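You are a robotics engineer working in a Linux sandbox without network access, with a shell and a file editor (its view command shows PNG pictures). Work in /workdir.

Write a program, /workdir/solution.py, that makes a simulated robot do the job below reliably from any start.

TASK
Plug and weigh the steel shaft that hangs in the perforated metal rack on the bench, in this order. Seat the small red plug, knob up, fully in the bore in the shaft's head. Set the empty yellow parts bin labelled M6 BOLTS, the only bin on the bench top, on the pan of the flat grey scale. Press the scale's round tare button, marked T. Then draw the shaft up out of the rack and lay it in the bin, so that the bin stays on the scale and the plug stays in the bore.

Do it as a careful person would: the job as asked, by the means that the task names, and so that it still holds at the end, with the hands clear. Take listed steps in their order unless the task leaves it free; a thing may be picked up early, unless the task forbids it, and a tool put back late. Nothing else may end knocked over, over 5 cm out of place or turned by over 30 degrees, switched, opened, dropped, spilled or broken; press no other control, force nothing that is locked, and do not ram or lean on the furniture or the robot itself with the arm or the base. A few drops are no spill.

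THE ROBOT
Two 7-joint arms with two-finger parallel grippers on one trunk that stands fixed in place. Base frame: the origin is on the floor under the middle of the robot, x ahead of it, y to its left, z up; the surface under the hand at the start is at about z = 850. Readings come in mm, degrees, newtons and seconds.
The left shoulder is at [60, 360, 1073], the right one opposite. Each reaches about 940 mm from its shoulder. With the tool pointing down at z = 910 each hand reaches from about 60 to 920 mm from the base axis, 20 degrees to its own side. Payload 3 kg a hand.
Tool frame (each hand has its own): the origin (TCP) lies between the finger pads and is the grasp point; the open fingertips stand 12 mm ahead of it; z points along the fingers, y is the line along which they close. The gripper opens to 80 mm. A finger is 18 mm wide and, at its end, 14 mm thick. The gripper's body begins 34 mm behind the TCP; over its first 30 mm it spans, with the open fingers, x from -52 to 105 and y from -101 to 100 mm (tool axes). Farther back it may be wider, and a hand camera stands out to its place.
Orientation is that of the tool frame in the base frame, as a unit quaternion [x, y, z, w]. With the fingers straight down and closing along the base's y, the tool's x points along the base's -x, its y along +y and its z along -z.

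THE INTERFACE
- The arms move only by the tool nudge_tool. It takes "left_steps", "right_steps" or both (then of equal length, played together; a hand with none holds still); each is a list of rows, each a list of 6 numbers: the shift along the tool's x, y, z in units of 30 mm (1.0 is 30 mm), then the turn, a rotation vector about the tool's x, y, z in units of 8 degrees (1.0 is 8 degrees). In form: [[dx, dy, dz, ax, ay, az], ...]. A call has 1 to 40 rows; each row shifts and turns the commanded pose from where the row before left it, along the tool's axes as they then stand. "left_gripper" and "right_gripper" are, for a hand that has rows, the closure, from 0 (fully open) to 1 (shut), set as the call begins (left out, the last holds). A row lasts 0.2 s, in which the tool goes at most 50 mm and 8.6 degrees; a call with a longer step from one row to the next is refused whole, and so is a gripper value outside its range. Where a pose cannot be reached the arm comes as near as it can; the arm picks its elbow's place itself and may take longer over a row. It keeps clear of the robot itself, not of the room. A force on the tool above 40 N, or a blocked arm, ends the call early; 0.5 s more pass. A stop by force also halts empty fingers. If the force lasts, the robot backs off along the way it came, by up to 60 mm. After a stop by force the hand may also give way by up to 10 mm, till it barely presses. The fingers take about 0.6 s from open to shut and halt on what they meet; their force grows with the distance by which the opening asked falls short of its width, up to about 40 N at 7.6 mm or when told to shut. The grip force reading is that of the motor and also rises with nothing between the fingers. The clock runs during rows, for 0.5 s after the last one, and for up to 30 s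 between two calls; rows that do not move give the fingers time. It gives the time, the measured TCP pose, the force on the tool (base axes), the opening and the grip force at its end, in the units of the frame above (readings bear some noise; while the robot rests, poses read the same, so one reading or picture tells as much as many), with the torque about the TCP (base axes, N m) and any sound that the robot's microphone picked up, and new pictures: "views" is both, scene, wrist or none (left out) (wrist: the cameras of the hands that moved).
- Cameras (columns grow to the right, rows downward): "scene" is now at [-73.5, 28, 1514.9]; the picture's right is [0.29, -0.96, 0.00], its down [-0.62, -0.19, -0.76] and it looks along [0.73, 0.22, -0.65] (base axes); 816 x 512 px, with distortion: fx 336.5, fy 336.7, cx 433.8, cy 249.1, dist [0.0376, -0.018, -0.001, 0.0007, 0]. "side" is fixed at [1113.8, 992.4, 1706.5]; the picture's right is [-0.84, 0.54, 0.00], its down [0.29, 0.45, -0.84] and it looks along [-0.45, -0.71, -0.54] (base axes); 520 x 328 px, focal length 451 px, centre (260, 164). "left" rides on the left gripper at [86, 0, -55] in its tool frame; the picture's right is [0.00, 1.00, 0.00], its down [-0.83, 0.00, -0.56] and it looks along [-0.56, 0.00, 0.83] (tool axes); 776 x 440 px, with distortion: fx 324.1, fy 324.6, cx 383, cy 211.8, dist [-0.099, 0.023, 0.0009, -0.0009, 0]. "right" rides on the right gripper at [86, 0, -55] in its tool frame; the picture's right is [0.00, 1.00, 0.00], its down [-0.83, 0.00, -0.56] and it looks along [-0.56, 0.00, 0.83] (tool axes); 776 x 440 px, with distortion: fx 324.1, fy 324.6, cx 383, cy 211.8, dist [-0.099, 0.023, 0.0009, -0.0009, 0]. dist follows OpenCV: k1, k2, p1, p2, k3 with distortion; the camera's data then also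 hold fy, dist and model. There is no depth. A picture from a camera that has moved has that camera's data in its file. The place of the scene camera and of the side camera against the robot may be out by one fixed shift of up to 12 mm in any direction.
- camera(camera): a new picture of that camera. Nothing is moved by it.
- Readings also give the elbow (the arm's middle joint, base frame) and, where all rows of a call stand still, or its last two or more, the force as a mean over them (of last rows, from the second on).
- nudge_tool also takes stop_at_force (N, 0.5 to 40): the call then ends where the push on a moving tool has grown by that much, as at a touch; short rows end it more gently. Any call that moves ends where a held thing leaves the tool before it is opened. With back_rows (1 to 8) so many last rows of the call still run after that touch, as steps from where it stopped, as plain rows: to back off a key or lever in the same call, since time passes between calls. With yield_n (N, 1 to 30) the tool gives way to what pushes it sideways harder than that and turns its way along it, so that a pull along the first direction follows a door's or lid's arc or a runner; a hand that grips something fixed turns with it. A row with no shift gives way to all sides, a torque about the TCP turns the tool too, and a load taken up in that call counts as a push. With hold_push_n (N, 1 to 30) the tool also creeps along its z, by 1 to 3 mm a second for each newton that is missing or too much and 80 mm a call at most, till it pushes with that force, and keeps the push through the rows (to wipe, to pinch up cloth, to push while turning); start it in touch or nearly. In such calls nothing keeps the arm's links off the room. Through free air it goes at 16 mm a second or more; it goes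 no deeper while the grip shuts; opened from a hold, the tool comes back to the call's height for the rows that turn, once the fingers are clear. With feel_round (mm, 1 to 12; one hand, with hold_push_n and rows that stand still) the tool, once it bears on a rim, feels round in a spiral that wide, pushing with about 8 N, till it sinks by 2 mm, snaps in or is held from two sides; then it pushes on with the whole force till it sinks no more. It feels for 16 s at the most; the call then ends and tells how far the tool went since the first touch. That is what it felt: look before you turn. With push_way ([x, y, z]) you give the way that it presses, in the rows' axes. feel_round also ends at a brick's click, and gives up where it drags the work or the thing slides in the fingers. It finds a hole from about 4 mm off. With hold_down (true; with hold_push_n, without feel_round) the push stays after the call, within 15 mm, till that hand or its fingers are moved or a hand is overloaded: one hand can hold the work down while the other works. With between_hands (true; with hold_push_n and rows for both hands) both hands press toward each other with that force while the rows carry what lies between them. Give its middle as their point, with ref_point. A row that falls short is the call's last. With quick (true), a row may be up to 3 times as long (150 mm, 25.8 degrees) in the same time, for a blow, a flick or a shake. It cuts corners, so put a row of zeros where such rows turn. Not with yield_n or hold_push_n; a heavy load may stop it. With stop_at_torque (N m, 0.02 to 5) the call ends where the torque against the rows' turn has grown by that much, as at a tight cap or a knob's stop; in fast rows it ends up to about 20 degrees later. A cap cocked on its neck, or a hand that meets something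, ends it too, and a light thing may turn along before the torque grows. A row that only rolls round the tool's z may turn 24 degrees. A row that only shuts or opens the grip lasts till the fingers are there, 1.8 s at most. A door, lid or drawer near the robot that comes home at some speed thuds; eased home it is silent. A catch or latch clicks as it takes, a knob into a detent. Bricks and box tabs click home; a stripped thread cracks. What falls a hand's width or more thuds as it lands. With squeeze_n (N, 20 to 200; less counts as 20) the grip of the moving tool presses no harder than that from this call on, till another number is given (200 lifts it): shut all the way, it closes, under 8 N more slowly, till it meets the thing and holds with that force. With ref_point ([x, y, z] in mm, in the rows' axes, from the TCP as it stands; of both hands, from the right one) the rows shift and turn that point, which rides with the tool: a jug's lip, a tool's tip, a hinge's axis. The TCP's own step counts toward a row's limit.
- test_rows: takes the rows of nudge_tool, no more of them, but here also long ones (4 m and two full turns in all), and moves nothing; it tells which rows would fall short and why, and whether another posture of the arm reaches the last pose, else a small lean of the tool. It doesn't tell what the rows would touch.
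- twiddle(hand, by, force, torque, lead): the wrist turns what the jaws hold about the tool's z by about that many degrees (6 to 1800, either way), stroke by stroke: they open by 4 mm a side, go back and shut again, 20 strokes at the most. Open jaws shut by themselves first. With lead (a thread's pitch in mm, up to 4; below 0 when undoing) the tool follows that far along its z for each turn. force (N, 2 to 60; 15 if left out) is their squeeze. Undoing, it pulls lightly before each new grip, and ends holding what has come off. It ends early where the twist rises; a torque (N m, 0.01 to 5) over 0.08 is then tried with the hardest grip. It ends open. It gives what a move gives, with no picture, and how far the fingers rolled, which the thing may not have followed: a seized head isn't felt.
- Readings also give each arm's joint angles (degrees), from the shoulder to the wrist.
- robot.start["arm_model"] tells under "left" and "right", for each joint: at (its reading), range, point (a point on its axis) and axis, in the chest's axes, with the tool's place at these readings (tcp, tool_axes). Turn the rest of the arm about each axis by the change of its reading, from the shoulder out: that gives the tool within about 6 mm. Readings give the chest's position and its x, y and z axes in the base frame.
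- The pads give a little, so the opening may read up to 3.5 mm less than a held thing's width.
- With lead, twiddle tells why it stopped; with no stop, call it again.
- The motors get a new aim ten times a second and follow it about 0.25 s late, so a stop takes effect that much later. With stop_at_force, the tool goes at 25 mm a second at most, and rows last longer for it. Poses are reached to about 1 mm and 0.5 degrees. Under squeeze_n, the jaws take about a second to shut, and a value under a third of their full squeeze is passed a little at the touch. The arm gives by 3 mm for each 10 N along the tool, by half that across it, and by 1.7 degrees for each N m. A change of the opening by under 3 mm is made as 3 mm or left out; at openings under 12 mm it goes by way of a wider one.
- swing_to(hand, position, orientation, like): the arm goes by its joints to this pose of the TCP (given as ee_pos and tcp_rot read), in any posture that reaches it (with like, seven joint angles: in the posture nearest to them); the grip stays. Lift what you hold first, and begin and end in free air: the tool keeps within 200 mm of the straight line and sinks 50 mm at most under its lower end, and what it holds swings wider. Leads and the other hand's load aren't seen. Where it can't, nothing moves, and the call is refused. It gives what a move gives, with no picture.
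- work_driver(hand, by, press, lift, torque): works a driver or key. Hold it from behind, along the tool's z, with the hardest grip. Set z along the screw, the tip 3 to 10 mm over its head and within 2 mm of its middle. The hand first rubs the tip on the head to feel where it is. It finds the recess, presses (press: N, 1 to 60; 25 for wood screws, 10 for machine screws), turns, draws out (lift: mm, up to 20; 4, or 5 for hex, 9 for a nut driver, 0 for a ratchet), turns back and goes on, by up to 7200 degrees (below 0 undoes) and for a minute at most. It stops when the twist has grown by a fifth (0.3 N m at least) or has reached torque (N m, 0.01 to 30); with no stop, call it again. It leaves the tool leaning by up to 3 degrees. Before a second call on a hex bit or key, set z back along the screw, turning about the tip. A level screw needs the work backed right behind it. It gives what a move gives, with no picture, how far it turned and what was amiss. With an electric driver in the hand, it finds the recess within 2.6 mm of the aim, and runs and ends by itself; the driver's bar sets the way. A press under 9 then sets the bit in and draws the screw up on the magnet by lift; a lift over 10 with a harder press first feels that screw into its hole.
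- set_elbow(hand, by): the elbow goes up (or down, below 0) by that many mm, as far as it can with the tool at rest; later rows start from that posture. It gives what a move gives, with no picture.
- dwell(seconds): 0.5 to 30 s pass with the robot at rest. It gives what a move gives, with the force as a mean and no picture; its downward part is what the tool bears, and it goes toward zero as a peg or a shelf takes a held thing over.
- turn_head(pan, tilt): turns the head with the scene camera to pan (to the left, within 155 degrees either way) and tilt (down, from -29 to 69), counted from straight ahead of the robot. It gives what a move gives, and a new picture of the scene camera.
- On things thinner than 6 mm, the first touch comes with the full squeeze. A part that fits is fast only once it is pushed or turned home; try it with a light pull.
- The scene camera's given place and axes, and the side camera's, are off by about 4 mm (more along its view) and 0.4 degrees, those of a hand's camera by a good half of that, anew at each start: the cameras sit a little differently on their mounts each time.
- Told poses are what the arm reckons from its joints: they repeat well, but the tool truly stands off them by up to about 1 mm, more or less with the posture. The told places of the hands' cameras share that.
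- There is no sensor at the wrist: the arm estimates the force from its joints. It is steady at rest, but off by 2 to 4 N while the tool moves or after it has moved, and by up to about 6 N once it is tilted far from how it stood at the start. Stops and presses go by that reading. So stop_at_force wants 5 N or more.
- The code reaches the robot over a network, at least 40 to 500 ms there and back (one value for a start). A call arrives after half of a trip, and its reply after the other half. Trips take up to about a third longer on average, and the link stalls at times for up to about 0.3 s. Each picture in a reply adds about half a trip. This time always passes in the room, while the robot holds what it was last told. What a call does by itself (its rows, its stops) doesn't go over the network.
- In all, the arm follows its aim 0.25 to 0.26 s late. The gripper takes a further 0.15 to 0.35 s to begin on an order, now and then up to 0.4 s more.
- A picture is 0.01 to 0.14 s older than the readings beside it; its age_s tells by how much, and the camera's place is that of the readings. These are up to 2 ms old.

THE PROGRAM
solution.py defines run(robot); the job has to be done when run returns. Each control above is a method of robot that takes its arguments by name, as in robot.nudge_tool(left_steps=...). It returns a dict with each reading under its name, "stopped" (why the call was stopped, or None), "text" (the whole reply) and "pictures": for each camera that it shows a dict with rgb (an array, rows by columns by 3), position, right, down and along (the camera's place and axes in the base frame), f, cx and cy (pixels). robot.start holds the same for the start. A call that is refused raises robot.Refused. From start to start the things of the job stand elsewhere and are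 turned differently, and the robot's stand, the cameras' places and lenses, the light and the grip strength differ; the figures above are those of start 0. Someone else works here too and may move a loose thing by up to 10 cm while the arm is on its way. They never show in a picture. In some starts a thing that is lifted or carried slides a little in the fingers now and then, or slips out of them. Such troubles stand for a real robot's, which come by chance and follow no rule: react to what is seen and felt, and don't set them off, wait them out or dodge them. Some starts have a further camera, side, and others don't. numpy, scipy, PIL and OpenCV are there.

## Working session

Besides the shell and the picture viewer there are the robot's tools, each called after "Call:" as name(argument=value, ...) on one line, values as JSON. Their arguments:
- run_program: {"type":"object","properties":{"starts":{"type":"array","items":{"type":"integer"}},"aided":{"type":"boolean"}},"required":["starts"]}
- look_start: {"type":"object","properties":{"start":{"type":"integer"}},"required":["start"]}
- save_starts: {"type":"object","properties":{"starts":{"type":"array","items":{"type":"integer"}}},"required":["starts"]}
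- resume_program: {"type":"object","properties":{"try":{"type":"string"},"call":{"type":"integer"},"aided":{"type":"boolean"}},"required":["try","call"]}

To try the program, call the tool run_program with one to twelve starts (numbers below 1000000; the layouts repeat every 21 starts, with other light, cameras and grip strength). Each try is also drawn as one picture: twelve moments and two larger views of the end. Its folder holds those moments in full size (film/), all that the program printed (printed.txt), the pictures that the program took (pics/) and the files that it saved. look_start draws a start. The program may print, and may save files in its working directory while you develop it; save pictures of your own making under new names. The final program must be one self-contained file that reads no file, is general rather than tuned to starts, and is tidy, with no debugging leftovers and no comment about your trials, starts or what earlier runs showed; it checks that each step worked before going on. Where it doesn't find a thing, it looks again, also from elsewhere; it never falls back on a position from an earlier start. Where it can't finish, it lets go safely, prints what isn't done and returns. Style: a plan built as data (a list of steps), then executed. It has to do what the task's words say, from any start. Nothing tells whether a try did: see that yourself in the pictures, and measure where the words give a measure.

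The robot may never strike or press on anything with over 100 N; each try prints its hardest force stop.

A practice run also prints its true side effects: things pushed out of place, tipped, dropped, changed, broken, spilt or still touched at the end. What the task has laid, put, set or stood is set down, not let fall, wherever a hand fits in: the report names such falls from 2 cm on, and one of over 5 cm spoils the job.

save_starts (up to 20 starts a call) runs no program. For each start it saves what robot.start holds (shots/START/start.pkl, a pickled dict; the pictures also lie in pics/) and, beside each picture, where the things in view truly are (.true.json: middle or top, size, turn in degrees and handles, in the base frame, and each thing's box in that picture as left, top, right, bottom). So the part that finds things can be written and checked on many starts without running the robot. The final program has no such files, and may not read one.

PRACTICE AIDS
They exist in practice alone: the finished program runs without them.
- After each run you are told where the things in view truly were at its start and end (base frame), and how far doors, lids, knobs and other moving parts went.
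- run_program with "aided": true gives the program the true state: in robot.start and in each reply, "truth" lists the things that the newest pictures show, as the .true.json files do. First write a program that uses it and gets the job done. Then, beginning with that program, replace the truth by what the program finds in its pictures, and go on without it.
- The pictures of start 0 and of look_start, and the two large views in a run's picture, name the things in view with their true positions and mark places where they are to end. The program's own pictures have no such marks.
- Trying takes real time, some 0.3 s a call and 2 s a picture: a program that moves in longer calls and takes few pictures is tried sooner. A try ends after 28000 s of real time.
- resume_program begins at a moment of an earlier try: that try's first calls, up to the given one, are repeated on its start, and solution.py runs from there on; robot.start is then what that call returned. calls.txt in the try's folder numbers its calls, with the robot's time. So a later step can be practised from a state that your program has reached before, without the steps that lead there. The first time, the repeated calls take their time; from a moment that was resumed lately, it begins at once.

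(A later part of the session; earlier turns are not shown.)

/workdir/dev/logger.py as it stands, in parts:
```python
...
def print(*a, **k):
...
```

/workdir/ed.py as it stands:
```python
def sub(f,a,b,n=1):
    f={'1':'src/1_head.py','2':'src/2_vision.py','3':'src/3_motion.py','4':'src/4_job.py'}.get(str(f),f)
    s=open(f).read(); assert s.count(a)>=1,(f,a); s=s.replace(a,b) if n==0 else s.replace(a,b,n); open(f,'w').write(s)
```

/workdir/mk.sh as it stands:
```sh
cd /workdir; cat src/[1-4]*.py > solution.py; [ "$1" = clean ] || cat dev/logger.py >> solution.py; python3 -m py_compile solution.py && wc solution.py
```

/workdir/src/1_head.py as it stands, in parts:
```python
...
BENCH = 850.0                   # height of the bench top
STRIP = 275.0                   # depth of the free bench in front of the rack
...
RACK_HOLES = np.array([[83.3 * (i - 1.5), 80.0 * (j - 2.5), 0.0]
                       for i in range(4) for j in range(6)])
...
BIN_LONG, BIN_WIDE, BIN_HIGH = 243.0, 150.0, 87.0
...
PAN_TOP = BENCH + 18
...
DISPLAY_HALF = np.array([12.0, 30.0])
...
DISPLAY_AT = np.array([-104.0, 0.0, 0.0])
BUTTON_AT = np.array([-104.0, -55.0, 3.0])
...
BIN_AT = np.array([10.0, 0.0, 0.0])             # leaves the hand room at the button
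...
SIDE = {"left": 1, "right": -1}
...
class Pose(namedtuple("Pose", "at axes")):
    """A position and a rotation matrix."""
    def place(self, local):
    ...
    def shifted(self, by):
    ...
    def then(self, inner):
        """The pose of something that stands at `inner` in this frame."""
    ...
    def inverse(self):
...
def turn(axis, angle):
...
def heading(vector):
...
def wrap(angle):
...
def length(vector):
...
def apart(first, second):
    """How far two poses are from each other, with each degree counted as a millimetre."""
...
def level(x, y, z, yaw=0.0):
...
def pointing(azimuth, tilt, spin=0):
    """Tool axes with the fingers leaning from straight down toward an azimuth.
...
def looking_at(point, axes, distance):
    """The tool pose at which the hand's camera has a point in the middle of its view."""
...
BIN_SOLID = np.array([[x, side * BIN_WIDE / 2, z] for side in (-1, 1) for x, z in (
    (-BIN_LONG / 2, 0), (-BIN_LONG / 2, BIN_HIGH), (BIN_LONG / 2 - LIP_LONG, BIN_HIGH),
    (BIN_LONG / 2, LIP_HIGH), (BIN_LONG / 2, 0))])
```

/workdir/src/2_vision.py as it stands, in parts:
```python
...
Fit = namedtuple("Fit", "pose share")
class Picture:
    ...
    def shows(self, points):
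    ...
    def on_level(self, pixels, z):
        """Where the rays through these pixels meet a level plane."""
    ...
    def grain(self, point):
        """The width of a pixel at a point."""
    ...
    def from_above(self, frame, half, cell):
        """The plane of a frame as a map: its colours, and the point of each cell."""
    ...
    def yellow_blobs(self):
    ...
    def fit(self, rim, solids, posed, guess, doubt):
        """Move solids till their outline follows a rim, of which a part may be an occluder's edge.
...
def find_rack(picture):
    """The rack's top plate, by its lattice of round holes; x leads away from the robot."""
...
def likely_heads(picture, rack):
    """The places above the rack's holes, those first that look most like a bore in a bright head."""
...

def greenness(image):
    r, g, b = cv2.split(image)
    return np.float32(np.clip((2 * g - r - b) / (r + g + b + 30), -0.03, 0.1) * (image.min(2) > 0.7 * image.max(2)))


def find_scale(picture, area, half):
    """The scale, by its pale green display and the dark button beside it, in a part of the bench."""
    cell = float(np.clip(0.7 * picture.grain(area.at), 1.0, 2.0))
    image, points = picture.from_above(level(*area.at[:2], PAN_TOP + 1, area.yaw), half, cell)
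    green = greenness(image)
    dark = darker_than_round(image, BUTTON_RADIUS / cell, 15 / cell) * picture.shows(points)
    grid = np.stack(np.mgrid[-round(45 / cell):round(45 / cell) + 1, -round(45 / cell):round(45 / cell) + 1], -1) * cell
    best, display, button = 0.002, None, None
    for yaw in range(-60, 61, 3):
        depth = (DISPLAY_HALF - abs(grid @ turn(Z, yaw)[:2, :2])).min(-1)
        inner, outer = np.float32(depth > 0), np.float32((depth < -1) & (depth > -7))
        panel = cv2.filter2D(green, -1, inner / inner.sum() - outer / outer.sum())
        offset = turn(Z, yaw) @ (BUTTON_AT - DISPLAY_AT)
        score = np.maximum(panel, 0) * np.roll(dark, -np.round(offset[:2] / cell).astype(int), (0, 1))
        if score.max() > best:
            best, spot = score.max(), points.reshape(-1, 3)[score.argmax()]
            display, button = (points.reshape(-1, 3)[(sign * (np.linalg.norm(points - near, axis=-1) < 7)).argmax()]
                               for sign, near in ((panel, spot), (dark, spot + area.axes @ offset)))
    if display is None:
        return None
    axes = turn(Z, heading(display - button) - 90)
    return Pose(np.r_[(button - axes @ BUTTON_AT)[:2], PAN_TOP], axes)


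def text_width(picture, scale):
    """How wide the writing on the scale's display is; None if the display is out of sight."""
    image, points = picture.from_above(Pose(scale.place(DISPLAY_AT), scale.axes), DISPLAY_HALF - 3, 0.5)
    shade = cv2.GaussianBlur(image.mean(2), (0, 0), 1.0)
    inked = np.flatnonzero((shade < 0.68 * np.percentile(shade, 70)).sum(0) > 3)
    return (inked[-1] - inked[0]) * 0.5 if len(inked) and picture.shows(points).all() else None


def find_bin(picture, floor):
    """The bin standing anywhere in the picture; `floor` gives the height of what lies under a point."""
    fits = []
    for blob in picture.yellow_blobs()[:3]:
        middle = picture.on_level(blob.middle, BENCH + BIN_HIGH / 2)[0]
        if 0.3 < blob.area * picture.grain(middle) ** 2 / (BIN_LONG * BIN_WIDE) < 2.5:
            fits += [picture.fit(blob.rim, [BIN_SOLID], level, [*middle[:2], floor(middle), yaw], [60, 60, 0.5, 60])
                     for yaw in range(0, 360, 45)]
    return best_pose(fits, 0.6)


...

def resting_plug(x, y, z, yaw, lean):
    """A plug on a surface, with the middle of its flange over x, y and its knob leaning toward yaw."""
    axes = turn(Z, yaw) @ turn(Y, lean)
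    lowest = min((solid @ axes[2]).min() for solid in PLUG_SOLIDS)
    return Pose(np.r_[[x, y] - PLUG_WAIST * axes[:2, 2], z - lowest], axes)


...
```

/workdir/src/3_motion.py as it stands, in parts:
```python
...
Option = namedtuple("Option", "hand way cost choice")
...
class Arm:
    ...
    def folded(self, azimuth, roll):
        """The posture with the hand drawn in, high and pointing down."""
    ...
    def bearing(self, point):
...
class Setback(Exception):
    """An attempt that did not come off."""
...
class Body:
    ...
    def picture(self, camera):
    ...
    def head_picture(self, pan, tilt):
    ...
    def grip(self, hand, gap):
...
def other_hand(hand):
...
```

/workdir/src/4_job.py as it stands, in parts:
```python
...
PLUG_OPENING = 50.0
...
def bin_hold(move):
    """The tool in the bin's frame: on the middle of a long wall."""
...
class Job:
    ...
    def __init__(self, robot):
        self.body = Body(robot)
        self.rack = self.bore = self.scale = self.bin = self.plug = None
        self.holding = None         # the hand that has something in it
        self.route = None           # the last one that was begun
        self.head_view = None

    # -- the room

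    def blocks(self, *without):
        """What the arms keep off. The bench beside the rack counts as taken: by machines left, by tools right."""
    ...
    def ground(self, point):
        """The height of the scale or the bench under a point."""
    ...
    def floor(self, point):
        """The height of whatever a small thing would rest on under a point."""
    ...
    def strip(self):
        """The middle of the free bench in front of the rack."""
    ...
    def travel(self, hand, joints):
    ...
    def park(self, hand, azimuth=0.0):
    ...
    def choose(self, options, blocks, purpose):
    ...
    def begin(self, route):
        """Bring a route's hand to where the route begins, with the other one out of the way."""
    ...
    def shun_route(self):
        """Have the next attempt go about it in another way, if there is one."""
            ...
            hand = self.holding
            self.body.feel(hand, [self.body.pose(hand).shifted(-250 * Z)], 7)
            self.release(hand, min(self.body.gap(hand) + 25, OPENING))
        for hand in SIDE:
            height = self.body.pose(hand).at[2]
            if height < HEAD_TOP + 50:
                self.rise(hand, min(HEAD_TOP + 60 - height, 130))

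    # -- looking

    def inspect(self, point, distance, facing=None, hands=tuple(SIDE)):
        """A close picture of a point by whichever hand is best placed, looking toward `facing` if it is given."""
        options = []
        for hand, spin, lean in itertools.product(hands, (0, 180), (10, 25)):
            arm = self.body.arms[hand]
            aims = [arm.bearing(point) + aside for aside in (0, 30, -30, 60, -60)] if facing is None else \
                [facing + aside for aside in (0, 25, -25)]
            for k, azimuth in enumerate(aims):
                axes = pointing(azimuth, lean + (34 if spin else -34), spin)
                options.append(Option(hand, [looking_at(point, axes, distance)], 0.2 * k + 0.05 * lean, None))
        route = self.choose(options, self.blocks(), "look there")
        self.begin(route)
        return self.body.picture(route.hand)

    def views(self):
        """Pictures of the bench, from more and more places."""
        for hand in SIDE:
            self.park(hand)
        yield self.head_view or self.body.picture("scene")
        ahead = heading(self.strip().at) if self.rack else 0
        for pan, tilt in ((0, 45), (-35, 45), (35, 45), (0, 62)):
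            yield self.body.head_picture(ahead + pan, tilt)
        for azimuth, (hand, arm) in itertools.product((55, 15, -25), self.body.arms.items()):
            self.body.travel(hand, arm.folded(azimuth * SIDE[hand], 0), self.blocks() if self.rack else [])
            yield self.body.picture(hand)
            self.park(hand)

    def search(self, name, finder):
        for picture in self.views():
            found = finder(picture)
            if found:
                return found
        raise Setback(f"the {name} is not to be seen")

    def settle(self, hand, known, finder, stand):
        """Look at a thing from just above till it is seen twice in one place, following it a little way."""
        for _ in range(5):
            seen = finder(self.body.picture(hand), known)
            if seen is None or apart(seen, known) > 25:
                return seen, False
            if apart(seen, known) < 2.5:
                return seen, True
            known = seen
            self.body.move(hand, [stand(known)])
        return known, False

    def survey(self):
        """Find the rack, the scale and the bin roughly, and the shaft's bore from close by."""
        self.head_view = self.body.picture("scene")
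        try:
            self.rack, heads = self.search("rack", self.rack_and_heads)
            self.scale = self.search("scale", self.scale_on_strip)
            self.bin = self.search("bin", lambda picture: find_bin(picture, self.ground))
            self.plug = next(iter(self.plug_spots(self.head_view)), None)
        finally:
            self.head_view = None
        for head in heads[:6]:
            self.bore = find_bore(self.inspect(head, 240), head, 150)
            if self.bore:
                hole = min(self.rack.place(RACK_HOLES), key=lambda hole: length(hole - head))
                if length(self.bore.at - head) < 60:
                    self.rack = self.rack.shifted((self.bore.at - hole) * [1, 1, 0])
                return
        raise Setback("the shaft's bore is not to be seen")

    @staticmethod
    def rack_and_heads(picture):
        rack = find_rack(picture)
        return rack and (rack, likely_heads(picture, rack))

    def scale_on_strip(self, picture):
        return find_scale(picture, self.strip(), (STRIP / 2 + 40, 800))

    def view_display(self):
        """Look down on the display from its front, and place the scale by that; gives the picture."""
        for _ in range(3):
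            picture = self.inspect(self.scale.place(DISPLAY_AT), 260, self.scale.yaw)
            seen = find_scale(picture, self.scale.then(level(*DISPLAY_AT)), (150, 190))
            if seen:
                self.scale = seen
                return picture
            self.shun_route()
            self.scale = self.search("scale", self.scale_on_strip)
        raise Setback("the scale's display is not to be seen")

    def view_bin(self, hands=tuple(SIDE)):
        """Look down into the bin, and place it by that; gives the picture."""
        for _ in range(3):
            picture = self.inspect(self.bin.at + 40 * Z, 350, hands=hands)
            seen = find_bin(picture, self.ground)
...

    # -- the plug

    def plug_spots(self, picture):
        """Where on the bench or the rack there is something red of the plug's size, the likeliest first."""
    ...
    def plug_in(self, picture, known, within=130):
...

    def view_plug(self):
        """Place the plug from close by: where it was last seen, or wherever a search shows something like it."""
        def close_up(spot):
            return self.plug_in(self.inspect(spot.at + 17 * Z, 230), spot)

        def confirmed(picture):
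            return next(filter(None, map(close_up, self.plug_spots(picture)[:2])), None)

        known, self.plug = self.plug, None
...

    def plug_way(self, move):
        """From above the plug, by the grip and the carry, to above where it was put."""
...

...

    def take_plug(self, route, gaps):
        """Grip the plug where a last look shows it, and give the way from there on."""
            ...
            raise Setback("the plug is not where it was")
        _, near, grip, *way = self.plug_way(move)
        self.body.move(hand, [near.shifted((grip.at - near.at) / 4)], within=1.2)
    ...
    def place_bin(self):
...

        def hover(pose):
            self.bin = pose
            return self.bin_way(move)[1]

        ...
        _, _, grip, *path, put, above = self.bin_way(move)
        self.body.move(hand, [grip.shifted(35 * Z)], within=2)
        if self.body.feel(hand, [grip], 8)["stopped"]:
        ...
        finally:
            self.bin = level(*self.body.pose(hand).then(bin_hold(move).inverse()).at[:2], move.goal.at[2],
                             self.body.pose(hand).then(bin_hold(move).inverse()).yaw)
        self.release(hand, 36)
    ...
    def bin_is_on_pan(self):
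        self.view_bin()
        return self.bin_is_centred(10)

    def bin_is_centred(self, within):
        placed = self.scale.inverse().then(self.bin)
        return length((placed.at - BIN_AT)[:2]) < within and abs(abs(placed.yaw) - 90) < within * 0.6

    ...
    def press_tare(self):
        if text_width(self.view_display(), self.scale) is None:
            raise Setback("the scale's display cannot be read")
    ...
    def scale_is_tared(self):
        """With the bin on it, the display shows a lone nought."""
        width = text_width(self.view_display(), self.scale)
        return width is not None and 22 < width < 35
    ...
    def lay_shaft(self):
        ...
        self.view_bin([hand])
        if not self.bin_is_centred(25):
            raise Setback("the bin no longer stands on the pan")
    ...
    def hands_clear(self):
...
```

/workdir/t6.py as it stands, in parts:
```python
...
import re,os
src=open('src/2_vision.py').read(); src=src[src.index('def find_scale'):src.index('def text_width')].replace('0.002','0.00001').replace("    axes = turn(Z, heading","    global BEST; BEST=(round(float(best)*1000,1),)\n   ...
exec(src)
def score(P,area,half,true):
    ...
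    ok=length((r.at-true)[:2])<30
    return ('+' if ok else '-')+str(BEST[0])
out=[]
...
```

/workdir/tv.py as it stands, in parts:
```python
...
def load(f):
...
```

View /workdir/v/a.png

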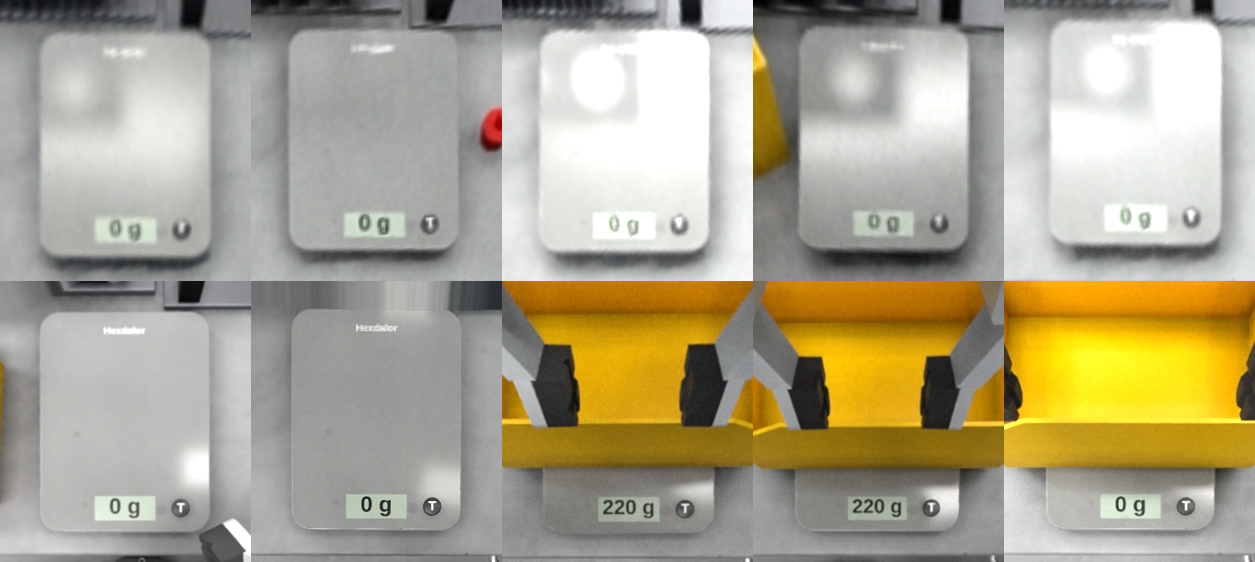

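```bash
cd /workdir && python3 - <<'E'
s=open('src/2_vision.py').read()
a=s.index('def greenness'); b=s.index('def text_width')
s=s[:a]+'''def contrast(channel, inside, outside, noise):
    """For each cell of a map, how far a patch there stands out from its surround, against the scatter in both."""
    means, scatter = [], noise ** 2
    for patch in (inside, outside):
        mean, square = (cv2.filter2D(np.float32(channel ** power), -1, np.float32(patch / patch.sum())) for power in (1, 2))
        means.append(mean)
        scatter = scatter + np.maximum(square - mean ** 2, 0)
    return np.maximum(means[0] - means[1], 0) / np.sqrt(scatter)


def find_scale(picture, area, half):
    """The scale, by its pale green display and the dark button beside it, in a part of the bench."""
    cell = float(np.clip(0.7 * picture.grain(area.at), 1.0, 2.0))
    image, points = picture.from_above(level(*area.at[:2], PAN_TOP + 1, area.yaw), half, cell)
    r, g, b = cv2.split(cv2.GaussianBlur(image, (0, 0), 1 / cell))
    greenness = (g - np.maximum(r, b)) / (g + 10)
    reach = round(45 / cell)
    grid = np.stack(np.mgrid[-reach:reach + 1, -reach:reach + 1], -1) * cell
    radius = np.linalg.norm(grid, axis=-1)
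    dark = contrast(-np.log(g + 20), abs(radius - 6.5) < 2, abs(radius - 14) < 2.5, 0.05) * picture.shows(points)
    best, display, button = LEAST, None, None
    for yaw in range(-60, 61, 4):
        depth = (DISPLAY_HALF - abs(grid @ turn(Z, yaw)[:2, :2])).min(-1)
        panel = contrast(greenness, depth > 1, abs(depth + 4.5) < 2.5, 0.01)
        offset = turn(Z, yaw) @ (BUTTON_AT - DISPLAY_AT)
        score = panel * np.roll(dark, -np.round(offset[:2] / cell).astype(int), (0, 1))
        if score.max() > best:
            best, spot = score.max(), points.reshape(-1, 3)[score.argmax()]
            display, button = (points.reshape(-1, 3)[(sign * (np.linalg.norm(points - near, axis=-1) < 7)).argmax()]
                               for sign, near in ((panel, spot), (dark, spot + area.axes @ offset)))
    if display is None:
        return None
    axes = turn(Z, heading(display - button) - 90)
    return Pose(np.r_[(button - axes @ BUTTON_AT)[:2], PAN_TOP], axes)


'''+s[b:]
open('src/2_vision.py','w').write(s.replace('LEAST','0.002'))
t=open('t6.py').read().replace("round(float(best)*1000,1)","round(float(best),1)").replace("+str(BEST[0])","+str(BEST[0])+(f'({(r.at-true)[0]:.0f},{(r.at-true)[1]:.0f},{r.yaw:.0f})' if ok and half[0]==150 else '')")
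open('t6.py','w').write(t)
E
time python3 t6.py
```

```text
0:+3.4/-0.9/-0.8 1:+6.4/-0.9/-0.9 2:+5.8/-1.6/-1.0 3:+3.7/-1.2/-0.9 4:+5.6/-1.4/-0.9 5:+4.6/-1.8/-1.0 6:+4.1/-1.3/-0.9 7:+3.8/-1.3/-0.9 8:+3.7/-1.0/-0.9 9:+5.9/-0.9/-0.8 10:+4.6/-1.3/-0.8 11:+4.3/-1.0/-0.7 12:+3.6/-1.0/-1.0 13:+4.7/-2.0/-1.1 14:+4.5/-1.0/-0.9 15:+4.9/-1.1/-1.4 16:+5.6/-1.2/-1.1 17:+7.6/-1.0/-0.8 18:+6.6/-1.4/-1.0 19:+6.6/-0.9/-1.1 20:+4.0/-1.5/-0.8 21:+5.0/-1.0/-1.0 22:+7.9/-1.3/-1.2 23:+6.4/-0.9/-1.1 24:+4.8/-0.7/-1.0 25:+4.8/-0.9/-1.0 26:+7.5/-1.2/-1.0 27:+5.3/-1.2/-0.7 28:+4.0/-1.4/-0.9 29:+2.7/-1.1/-1.0 30:+7.9/-1.7/-0.7 31:+3.3/-1.1/-1.0 32:+3.6/-1.0/-0.8 33:+3.8/-1.2/-0.9 34:+7.1/-1.5/-0.8 35:+2.5/-1.2/-0.8 36:+5.3/-0.9/-0.7 37:+5.6/-2.1/-1.1 38:+8.3/-1.0/-0.7 39:+6.7/-1.0/-1.2
014_start0 o-0.8 o-0.7 o+15.9 o+15.6 o+17.1 o+1.4 o+1.5 o+16.0 o+15.9
014_start1 o-0.9 o-0.5 o-0.6 o-0.8 o-0.5 o-0.7 o-0.6 o-0.6 o-0.5
014_start2 o-1.3 o-0.7 D+8.8(-1,2,1) o+10.4 o+1.6 D+8.1(-3,4,1) D+9.8(2,3,2) o+4.9
014_start3 o-0.7 o-0.7 o+7.7 o+8.2 D+10.2(0,-1,0) o+9.8 o+2.4 D+8.3(-2,-0,1) D+8.9(-2,-0,1)
014_start4 o-1.1 o+1.6 o+1.3 o+7.6 o+7.5 o+7.6 o+7.5 o+7.1 o+7.4
014_start5 o-0.9 o+7.8 D+10.1(1,-1,0) o+12.2 o+2.4 D+7.3(-1,5,1) D+12.3(-0,2,1) o+7.3
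015_start0 o-0.8 o-0.7 D+10.4(1,1,1) o-0.9 o+2.1 D+11.0(0,1,1) D+10.6(-3,-0,1) o+8.8
015_start1 o-0.9 o-0.9 D+0.8(-0,15,1) D-0.3 D-0.6 D-0.5 D-0.6 D-0.8 D-0.3
015_start3 o-1.0 o-0.8 D+8.1(2,1,1) o+9.8 o+2.5 D+8.1(-2,-1,1) D+10.2(-1,1,1) o+1.6
015_start4 o-1.1 o+1.7 o+2.9 D+10.8(-1,1,0) o+10.8 o+10.5 o+11.3 o+11.1 D+9.8(1,0,0)
015_start5 o-0.9 o+7.3 D+10.8(1,1,1) o+11.1 o+2.6 D+7.0(-1,5,1) D+8.1(-3,3,1) o+3.6 o+3.3
015_start6 o-0.6 o-0.7 o-0.7 o-1.0 o+3.1 o+2.5 o+3.3 o-1.0 o-1.0
015_start7 o-0.7 o-0.9 o+1.3 o-0.8 o-0.8 o-1.1 o+1.4 o-0.6 o-0.7
015_start8 o-0.8 o-0.8 o+6.0 o+5.7 D+11.7(0,3,1) o-1.2 o+5.7 D+11.3(-1,3,1) D+10.4(1,1,1)
real	6m18.064s
user	6m10.545s
sys	0m4.004s
```

```bash
cd /workdir && python3 - <<'E'
from ed import sub
sub(2,'def find_scale(picture, area, half):','def find_scale(picture, area, half, least):')
sub(2,'best, display, button = 0.002, None, None','best, display, button = least, None, None')
s=open('src/2_vision.py').read()
a=s.index('def find_bin'); b=s.index('def resting_plug')
s=s[:a]+'''def convex_part(rim):
    """A rim without the bays that things in front cut into it."""
    hull = cv2.convexHull(np.float32(rim))
    return rim[[cv2.pointPolygonTest(hull, point.tolist(), True) < 2.5 for point in rim]]


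def find_bin(picture, floor):
    """The bin standing anywhere in the picture; `floor` gives the height of what lies under a point."""
    fits = []
    for blob in picture.yellow_blobs()[:3]:
        middle, rim = picture.on_level(blob.middle, BENCH + BIN_HIGH / 2)[0], convex_part(blob.rim)
        if 0.5 < blob.area * picture.grain(middle) ** 2 / (BIN_LONG * BIN_WIDE) < 2.5:
            fits += [picture.fit(rim, [BIN_SOLID], level, [*middle[:2], floor(middle), yaw], [60, 60, 1, 60])
                     for yaw in range(0, 360, 45)]
    pose = best_pose(fits, 0.6)
    return pose and level(*pose.at[:2], floor(pose.at), pose.yaw)


def refit_bin(picture, known):
    """The bin near where it was, from a view that may show only a part of it."""
    pose = best_pose([picture.fit(convex_part(blob.rim), [BIN_SOLID], level, [*known.at, known.yaw], [10, 10, 1, 5])
                      for blob in picture.yellow_blobs()[:1]], 0.55)
    return pose and level(*pose.at[:2], known.at[2], pose.yaw)


'''+s[b:]
open('src/2_vision.py','w').write(s)
E
cat > t8.py <<'E'
from tv import *
import re,os
S=[]; _b=best_pose
def best_pose(fits,least):
    S[:]=sorted(fits,key=lambda f:-f.share); return _b(fits,0.1)
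for run in sorted(os.listdir('runs')):
    if run<'013' or run>'015z' : continue
    L=open(f'runs/{run}/log.txt').read().split('\n'); F=sorted(f for f in glob.glob(f'runs/{run}/pics/*.png') if not f.split('/')[-1].startswith('000'))
    k=-1; T=None; out=[]
    for n,l in enumerate(L):
        m=re.search(r'TRUE bin \[(.*)\] (\S+) (\S+)',l)
        if m: T=level(*(np.array(eval(m[1]))-43*Z),float(m[2])-90)
        if re.match(r' *\d+ t=',l) and ("camera {" in l or 'turn_head {' in l):
            k+=1
            if k<len(F) and len(out)<8 and ('view_bin>inspect' in l or 'place_bin>settle' in l or 'survey>picture' in l):
                P=load(F[k][:-4]); S.clear()
                p=refit_bin(P,T.shifted([3,-3,0])) if 'settle' in l else find_bin(P,lambda q:T.at[2])
                alt=max([f.share for f in S if abs(wrap(f.pose.yaw-S[0].pose.yaw))>30],default=0)
                out.append(('R' if 'settle' in l else 'S' if 'survey' in l else 'I')+('None' if p is None else f"{(p.at-T.at)[0]:.0f},{(p.at-T.at)[1]:.0f},{S[0].pose.at[2]-T.at[2]:.0f} y{wrap(p.yaw-T.yaw):.0f} {S[0].share:.2f}/{alt:.2f}"))
    print(run[:3]+run[9:],' | '.join(out))
E
python3 t8.py
```

```text
Traceback (most recent call last):
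  File "/workdir/t8.py", line 19, in <module>
    out.append(('R' if 'settle' in l else 'S' if 'survey' in l else 'I')+('None' if p is None else f"{(p.at-T.at)[0]:.0f},{(p.at-T.at)[1]:.0f},{S[0].pose.at[2]-T.at[2]:.0f} y{wrap(p.yaw-T.yaw):.0f} {S[0].share:.2f}/{alt:.2f}"))
                                                                                                                                                ~^^^
IndexError: list index out of range
```

```bash
cd /workdir && sed -i 's/^for run in sorted/import tv; tv.best_pose=best_pose\nfor run in sorted/' t8.py && python3 t8.py
```

```text
01321 S2,21,-0 y1 0.95/0.70 | I2,2,-1 y0 0.94/0.75 | R-1,3,-2 y1 0.87/0.00 | R-1,3,-2 y1 0.88/0.00 | I3,1,-0 y0 0.91/0.80 | I2,-2,-2 y-0 0.85/0.59
0140 S1,7,0 y1 0.96/0.72
0141 S-3,-3,0 y-0 0.90/0.77
0142 S21,15,2 y1 0.85/0.62 | I0,-2,1 y0 0.95/0.77 | R-1,-2,-3 y-0 0.90/0.00 | R-1,-2,-3 y-0 0.87/0.00 | R-1,-2,-3 y-0 0.91/0.00 | I-2,-1,-2 y-0 0.92/0.56 | I4,-0,0 y-0 0.88/0.78
0143 S22,8,1 y-0 0.94/0.72 | I-1,-2,4 y-0 0.87/0.78 | R2,-2,4 y-0 0.86/0.00 | R2,-2,4 y0 0.84/0.00 | I-1,0,5 y0 0.91/0.68 | I2,-2,-1 y-0 0.88/0.54
0144 S14,1,1 y-0 0.82/0.59
0145 S4,3,-0 y0 0.92/0.69 | I-2,2,0 y0 0.93/0.58 | R-5,6,-4 y0 0.84/0.00 | I1,2,-4 y-0 0.85/0.66 | I1,1,2 y-0 0.90/0.83
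0150 S1,7,0 y1 0.96/0.72 | I1,3,3 y0 0.93/0.75 | R0,2,2 y0 0.90/0.00 | I1,1,3 y-0 0.92/0.81 | I-3,-1,1 y-0 0.88/0.58
0151 S-3,-3,0 y-0 0.91/0.77
0153 S22,8,1 y-0 0.94/0.72 | I-1,-2,4 y-0 0.87/0.79 | R2,-2,4 y-0 0.84/0.00 | R2,-3,3 y0 0.86/0.00 | I-1,-1,5 y0 0.90/0.66 | I2,-2,-1 y-0 0.92/0.76
0154 S14,1,1 y-0 0.82/0.59 | I-0,0,-5 y-1 0.89/0.61 | I3,-2,-5 y-1 0.90/0.80 | R-1,-7,-2 y-1 0.83/0.00 | R-0,-9,-2 y-1 0.86/0.00 | I3,-1,-3 y-0 0.77/0.54 | I3,-1,-3 y-0 0.81/0.56 | I3,-1,-3 y-0 0.81/0.56
0155 S4,3,-0 y0 0.92/0.70 | I-2,2,0 y0 0.92/0.56 | R-5,6,-4 y0 0.83/0.00 | I0,2,-4 y0 0.83/0.65 | I-1,3,1 y0 0.93/0.59 | I-1,4,1 y0 0.92/0.69 | I0,1,1 y0 0.87/0.69 | I1,0,2 y0 0.88/0.70
0156 S14,9,0 y1 0.82/0.69
0157 S-1,6,-0 y0 0.89/0.67
0158 S12,8,1 y-0 0.93/0.73 | I-1,2,1 y-0 0.87/0.71 | R-1,-1,2 y-0 0.86/0.00 | R-1,-1,2 y-0 0.87/0.00 | I-1,2,2 y-0 0.83/0.76 | I1,-2,1 y-0 0.91/0.85
```

```bash
cd /workdir && python3 - <<'E'
from ed import sub
sub(2,'''def find_bin(picture, floor):
    """The bin standing anywhere in the picture; `floor` gives the height of what lies under a point."""''','''def find_bin(picture, floor, known=None):
    """The bin standing anywhere in the picture; `floor` gives the height of what lies under a point.

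    Where both ends could be the lip, it is taken to point the way it was known to."""''')
sub(2,'''    pose = best_pose(fits, 0.6)
    return pose and level(*pose.at[:2], floor(pose.at), pose.yaw)''','''    if known:
        fits = [Fit(pose, share + 0.03 * pose.axes[:, 0] @ known.axes[:, 0]) for pose, share in fits]
    pose = best_pose(fits, 0.65)
    return pose and level(*pose.at[:2], floor(pose.at), pose.yaw)''')
s=open('src/4_job.py').read()
a=s.index('    # -- looking'); b=s.index('    # -- the plug')
s=s[:a]+'''    # -- looking

    def inspect(self, point, distance, finder, facing=None, hands=tuple(SIDE)):
        """What a finder makes of a close picture of a point, taken by whichever hand is best placed."""
        options = []
        for hand, spin, lean in itertools.product(hands, (0, 180), (10, 25)):
            ahead = self.body.arms[hand].bearing(point) if facing is None else facing
            for aside in (0, 28, -28, 60, -60) if facing is None else (0, 25, -25):
                axes = pointing(ahead + aside, lean + (34 if spin else -34), spin)
                options.append(Option(hand, [looking_at(point, axes, distance)], abs(aside) / 100 + lean / 20, None))
        route = self.body.choose(options, self.blocks())
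        if route is None:
            return None
        self.begin(route)
        found = finder(self.body.picture(route.hand))
        if found is None:
            self.shun_route()
        return found

    def overview(self, pan=0, tilt=0):
        self.hands_clear()
        return self.body.head_picture(*(self.gaze + (pan, tilt)))

    def views(self):
        """Pictures of the bench, from more and more places."""
        yield self.head_view or self.overview()
        for azimuth, (hand, arm) in itertools.product((0, 50, -35), self.body.arms.items()):
            self.park(other_hand(hand))
            self.travel(hand, arm.folded(azimuth * SIDE[hand], 0))
            yield self.body.picture(hand)
        for pan, tilt in ((-35, 0), (35, 0), (0, 20), (0, -15)):
            yield self.overview(pan, tilt)

    def search(self, name, finder):
        for picture in self.views():
            found = finder(picture)
            if found:
                return found
        raise Setback(f"the {name} is not to be seen")

    def locate(self, name, known, spots, close_up):
        """A thing as it is seen from close by: where it was, or wherever a search shows something like it."""
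        def confirmed(picture):
            return next(filter(None, map(close_up, filter(None, spots(picture)))), None)

        return known and close_up(known) or self.search(name, confirmed)

    def survey(self):
        """Find the rack and the bin roughly, and the shaft's bore and the scale from close by."""
        self.head_view = first = self.overview()
        try:
            self.rack, heads = self.search("rack", self.rack_and_heads)
            self.scale = self.search("scale", self.scale_on_strip)
            self.bin = self.search("bin", lambda picture: find_bin(picture, self.ground))
        finally:
            self.head_view = None
        self.view_bore(heads)
        self.view_display()
        self.plug = next(iter(self.plug_spots(first)), None)

    @staticmethod
    def rack_and_heads(picture):
        rack = find_rack(picture)
        return rack and (rack, likely_heads(picture, rack))

    def scale_on_strip(self, picture):
        return find_scale(picture, self.strip(), (STRIP / 2 + 40, 800), 1.5)

    def view_bore(self, heads):
        """Look into the likely heads till one shows the bore, and place the rack by the hole under that."""
        for head in heads[:6]:
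            self.bore = self.inspect(head, 240, partial(find_bore, near=head, within=150))
            if self.bore:
                error = min((self.bore.at - hole for hole in self.rack.place(RACK_HOLES)), key=length)
                self.rack = self.rack.shifted(error * [1, 1, 0])
                return
        raise Setback("the shaft's bore is not to be seen")

    def view_display(self):
        """Look down on the display from its front, and place the scale by that; gives the width of the writing."""
        def close_up(scale):
            def read(picture):
                seen = find_scale(picture, scale.then(level(*DISPLAY_AT)), (140, 190), 3.5)
                return seen and (seen, text_width(picture, seen))

            return self.inspect(scale.place(DISPLAY_AT), 260, read, scale.yaw)

        self.scale, width = self.locate("scale", self.scale, lambda picture: [self.scale_on_strip(picture)], close_up)
        return width

    def view_bin(self, hands=tuple(SIDE)):
        """Look down into the bin, and place it by that."""
        def close_up(known):
            return self.inspect(known.at + 40 * Z, 350, partial(find_bin, floor=self.ground, known=known), hands=hands)

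        self.bin = self.locate("bin", self.bin, lambda picture: [find_bin(picture, self.ground)], close_up)

'''+s[b:]
a=s.index('    def view_plug'); b=s.index('    def plug_way')
s=s[:a]+'''    def view_plug(self):
        def close_up(spot):
            return self.inspect(spot.at + 17 * Z, 230, partial(self.plug_in, known=spot))

        known, self.plug = self.plug, None
        self.plug = self.locate("plug", known, lambda picture: self.plug_spots(picture)[:2], close_up)

'''+s[b:]
a=s.index('    def take_plug'); b=s.index('        _, near, grip, *way = self.plug_way(move)')
s=s[:a]+'''    def hover_over_plug(self, route):
        """Look at the plug from just above till it is seen twice in one place, following it a little way."""
        self.begin(route)
        for _ in range(5):
            self.body.move(route.hand, [self.plug_way(route.choice)[1]], gap=PLUG_OPENING)
            known, self.plug = self.plug, self.plug_in(self.body.picture(route.hand), self.plug)
            if self.plug is None or apart(self.plug, known) > 25:
                break
            if apart(self.plug, known) < 2.5:
                return
        raise Setback("the plug is not where it was")

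    def take_plug(self, route, gaps):
        """Grip the plug where a last look shows it, and give the way from there on."""
        hand, move = route.hand, route.choice
        self.hover_over_plug(route)
'''+s[b:]
a=s.index('''
        def hover(pose):
            self.bin = pose'''); b=s.index('        self.body.move(hand, [grip.shifted(35 * Z)], within=2)')
s=s[:a]+'''        _, hover, grip, *path, put, above = route.way
        self.begin(route)
        self.body.move(hand, [hover], gap=60)
        seen = refit_bin(self.body.picture(hand), self.bin)
        if seen is None or apart(seen, self.bin) > 16:
            raise Setback("the bin is not where it was")
'''+s[b:]
open('src/4_job.py','w').write(s)
sub(4,'''        self.head_view = None

    # -- the room''','''        self.gaze = np.array(robot.start["head pan, tilt"], float)
        self.head_view = None

    # -- the room''')
sub(4,'''            self.bin = level(*self.body.pose(hand).then(bin_hold(move).inverse()).at[:2], move.goal.at[2],
                             self.body.pose(hand).then(bin_hold(move).inverse()).yaw)''','''            held = self.body.pose(hand).then(bin_hold(move).inverse())
            self.bin = level(*held.at[:2], self.ground(held.at), held.yaw)''')
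sub(4,'''        return self.bin_is_centred(10)

    def bin_is_centred(self, within):
        placed = self.scale.inverse().then(self.bin)
        return length((placed.at - BIN_AT)[:2]) < within and abs(abs(placed.yaw) - 90) < within * 0.6''','''        return self.bin_is_centred(1)

    def bin_is_centred(self, slack):
        placed = self.scale.inverse().then(self.bin)
        errors = np.r_[(placed.at - BIN_AT)[:2], abs(placed.yaw) - 90]
        return (abs(errors) < slack * np.array([9, 16, 5])).all()''')
sub(4,'self.bin_is_centred(25)','self.bin_is_centred(2)')
sub(4,'if text_width(self.view_display(), self.scale) is None:','if self.view_display() is None:')
sub(4,'width = text_width(self.view_display(), self.scale)','width = self.view_display()')
E
./mk.sh
```

```text
 1476  8716 73321 solution.py
```

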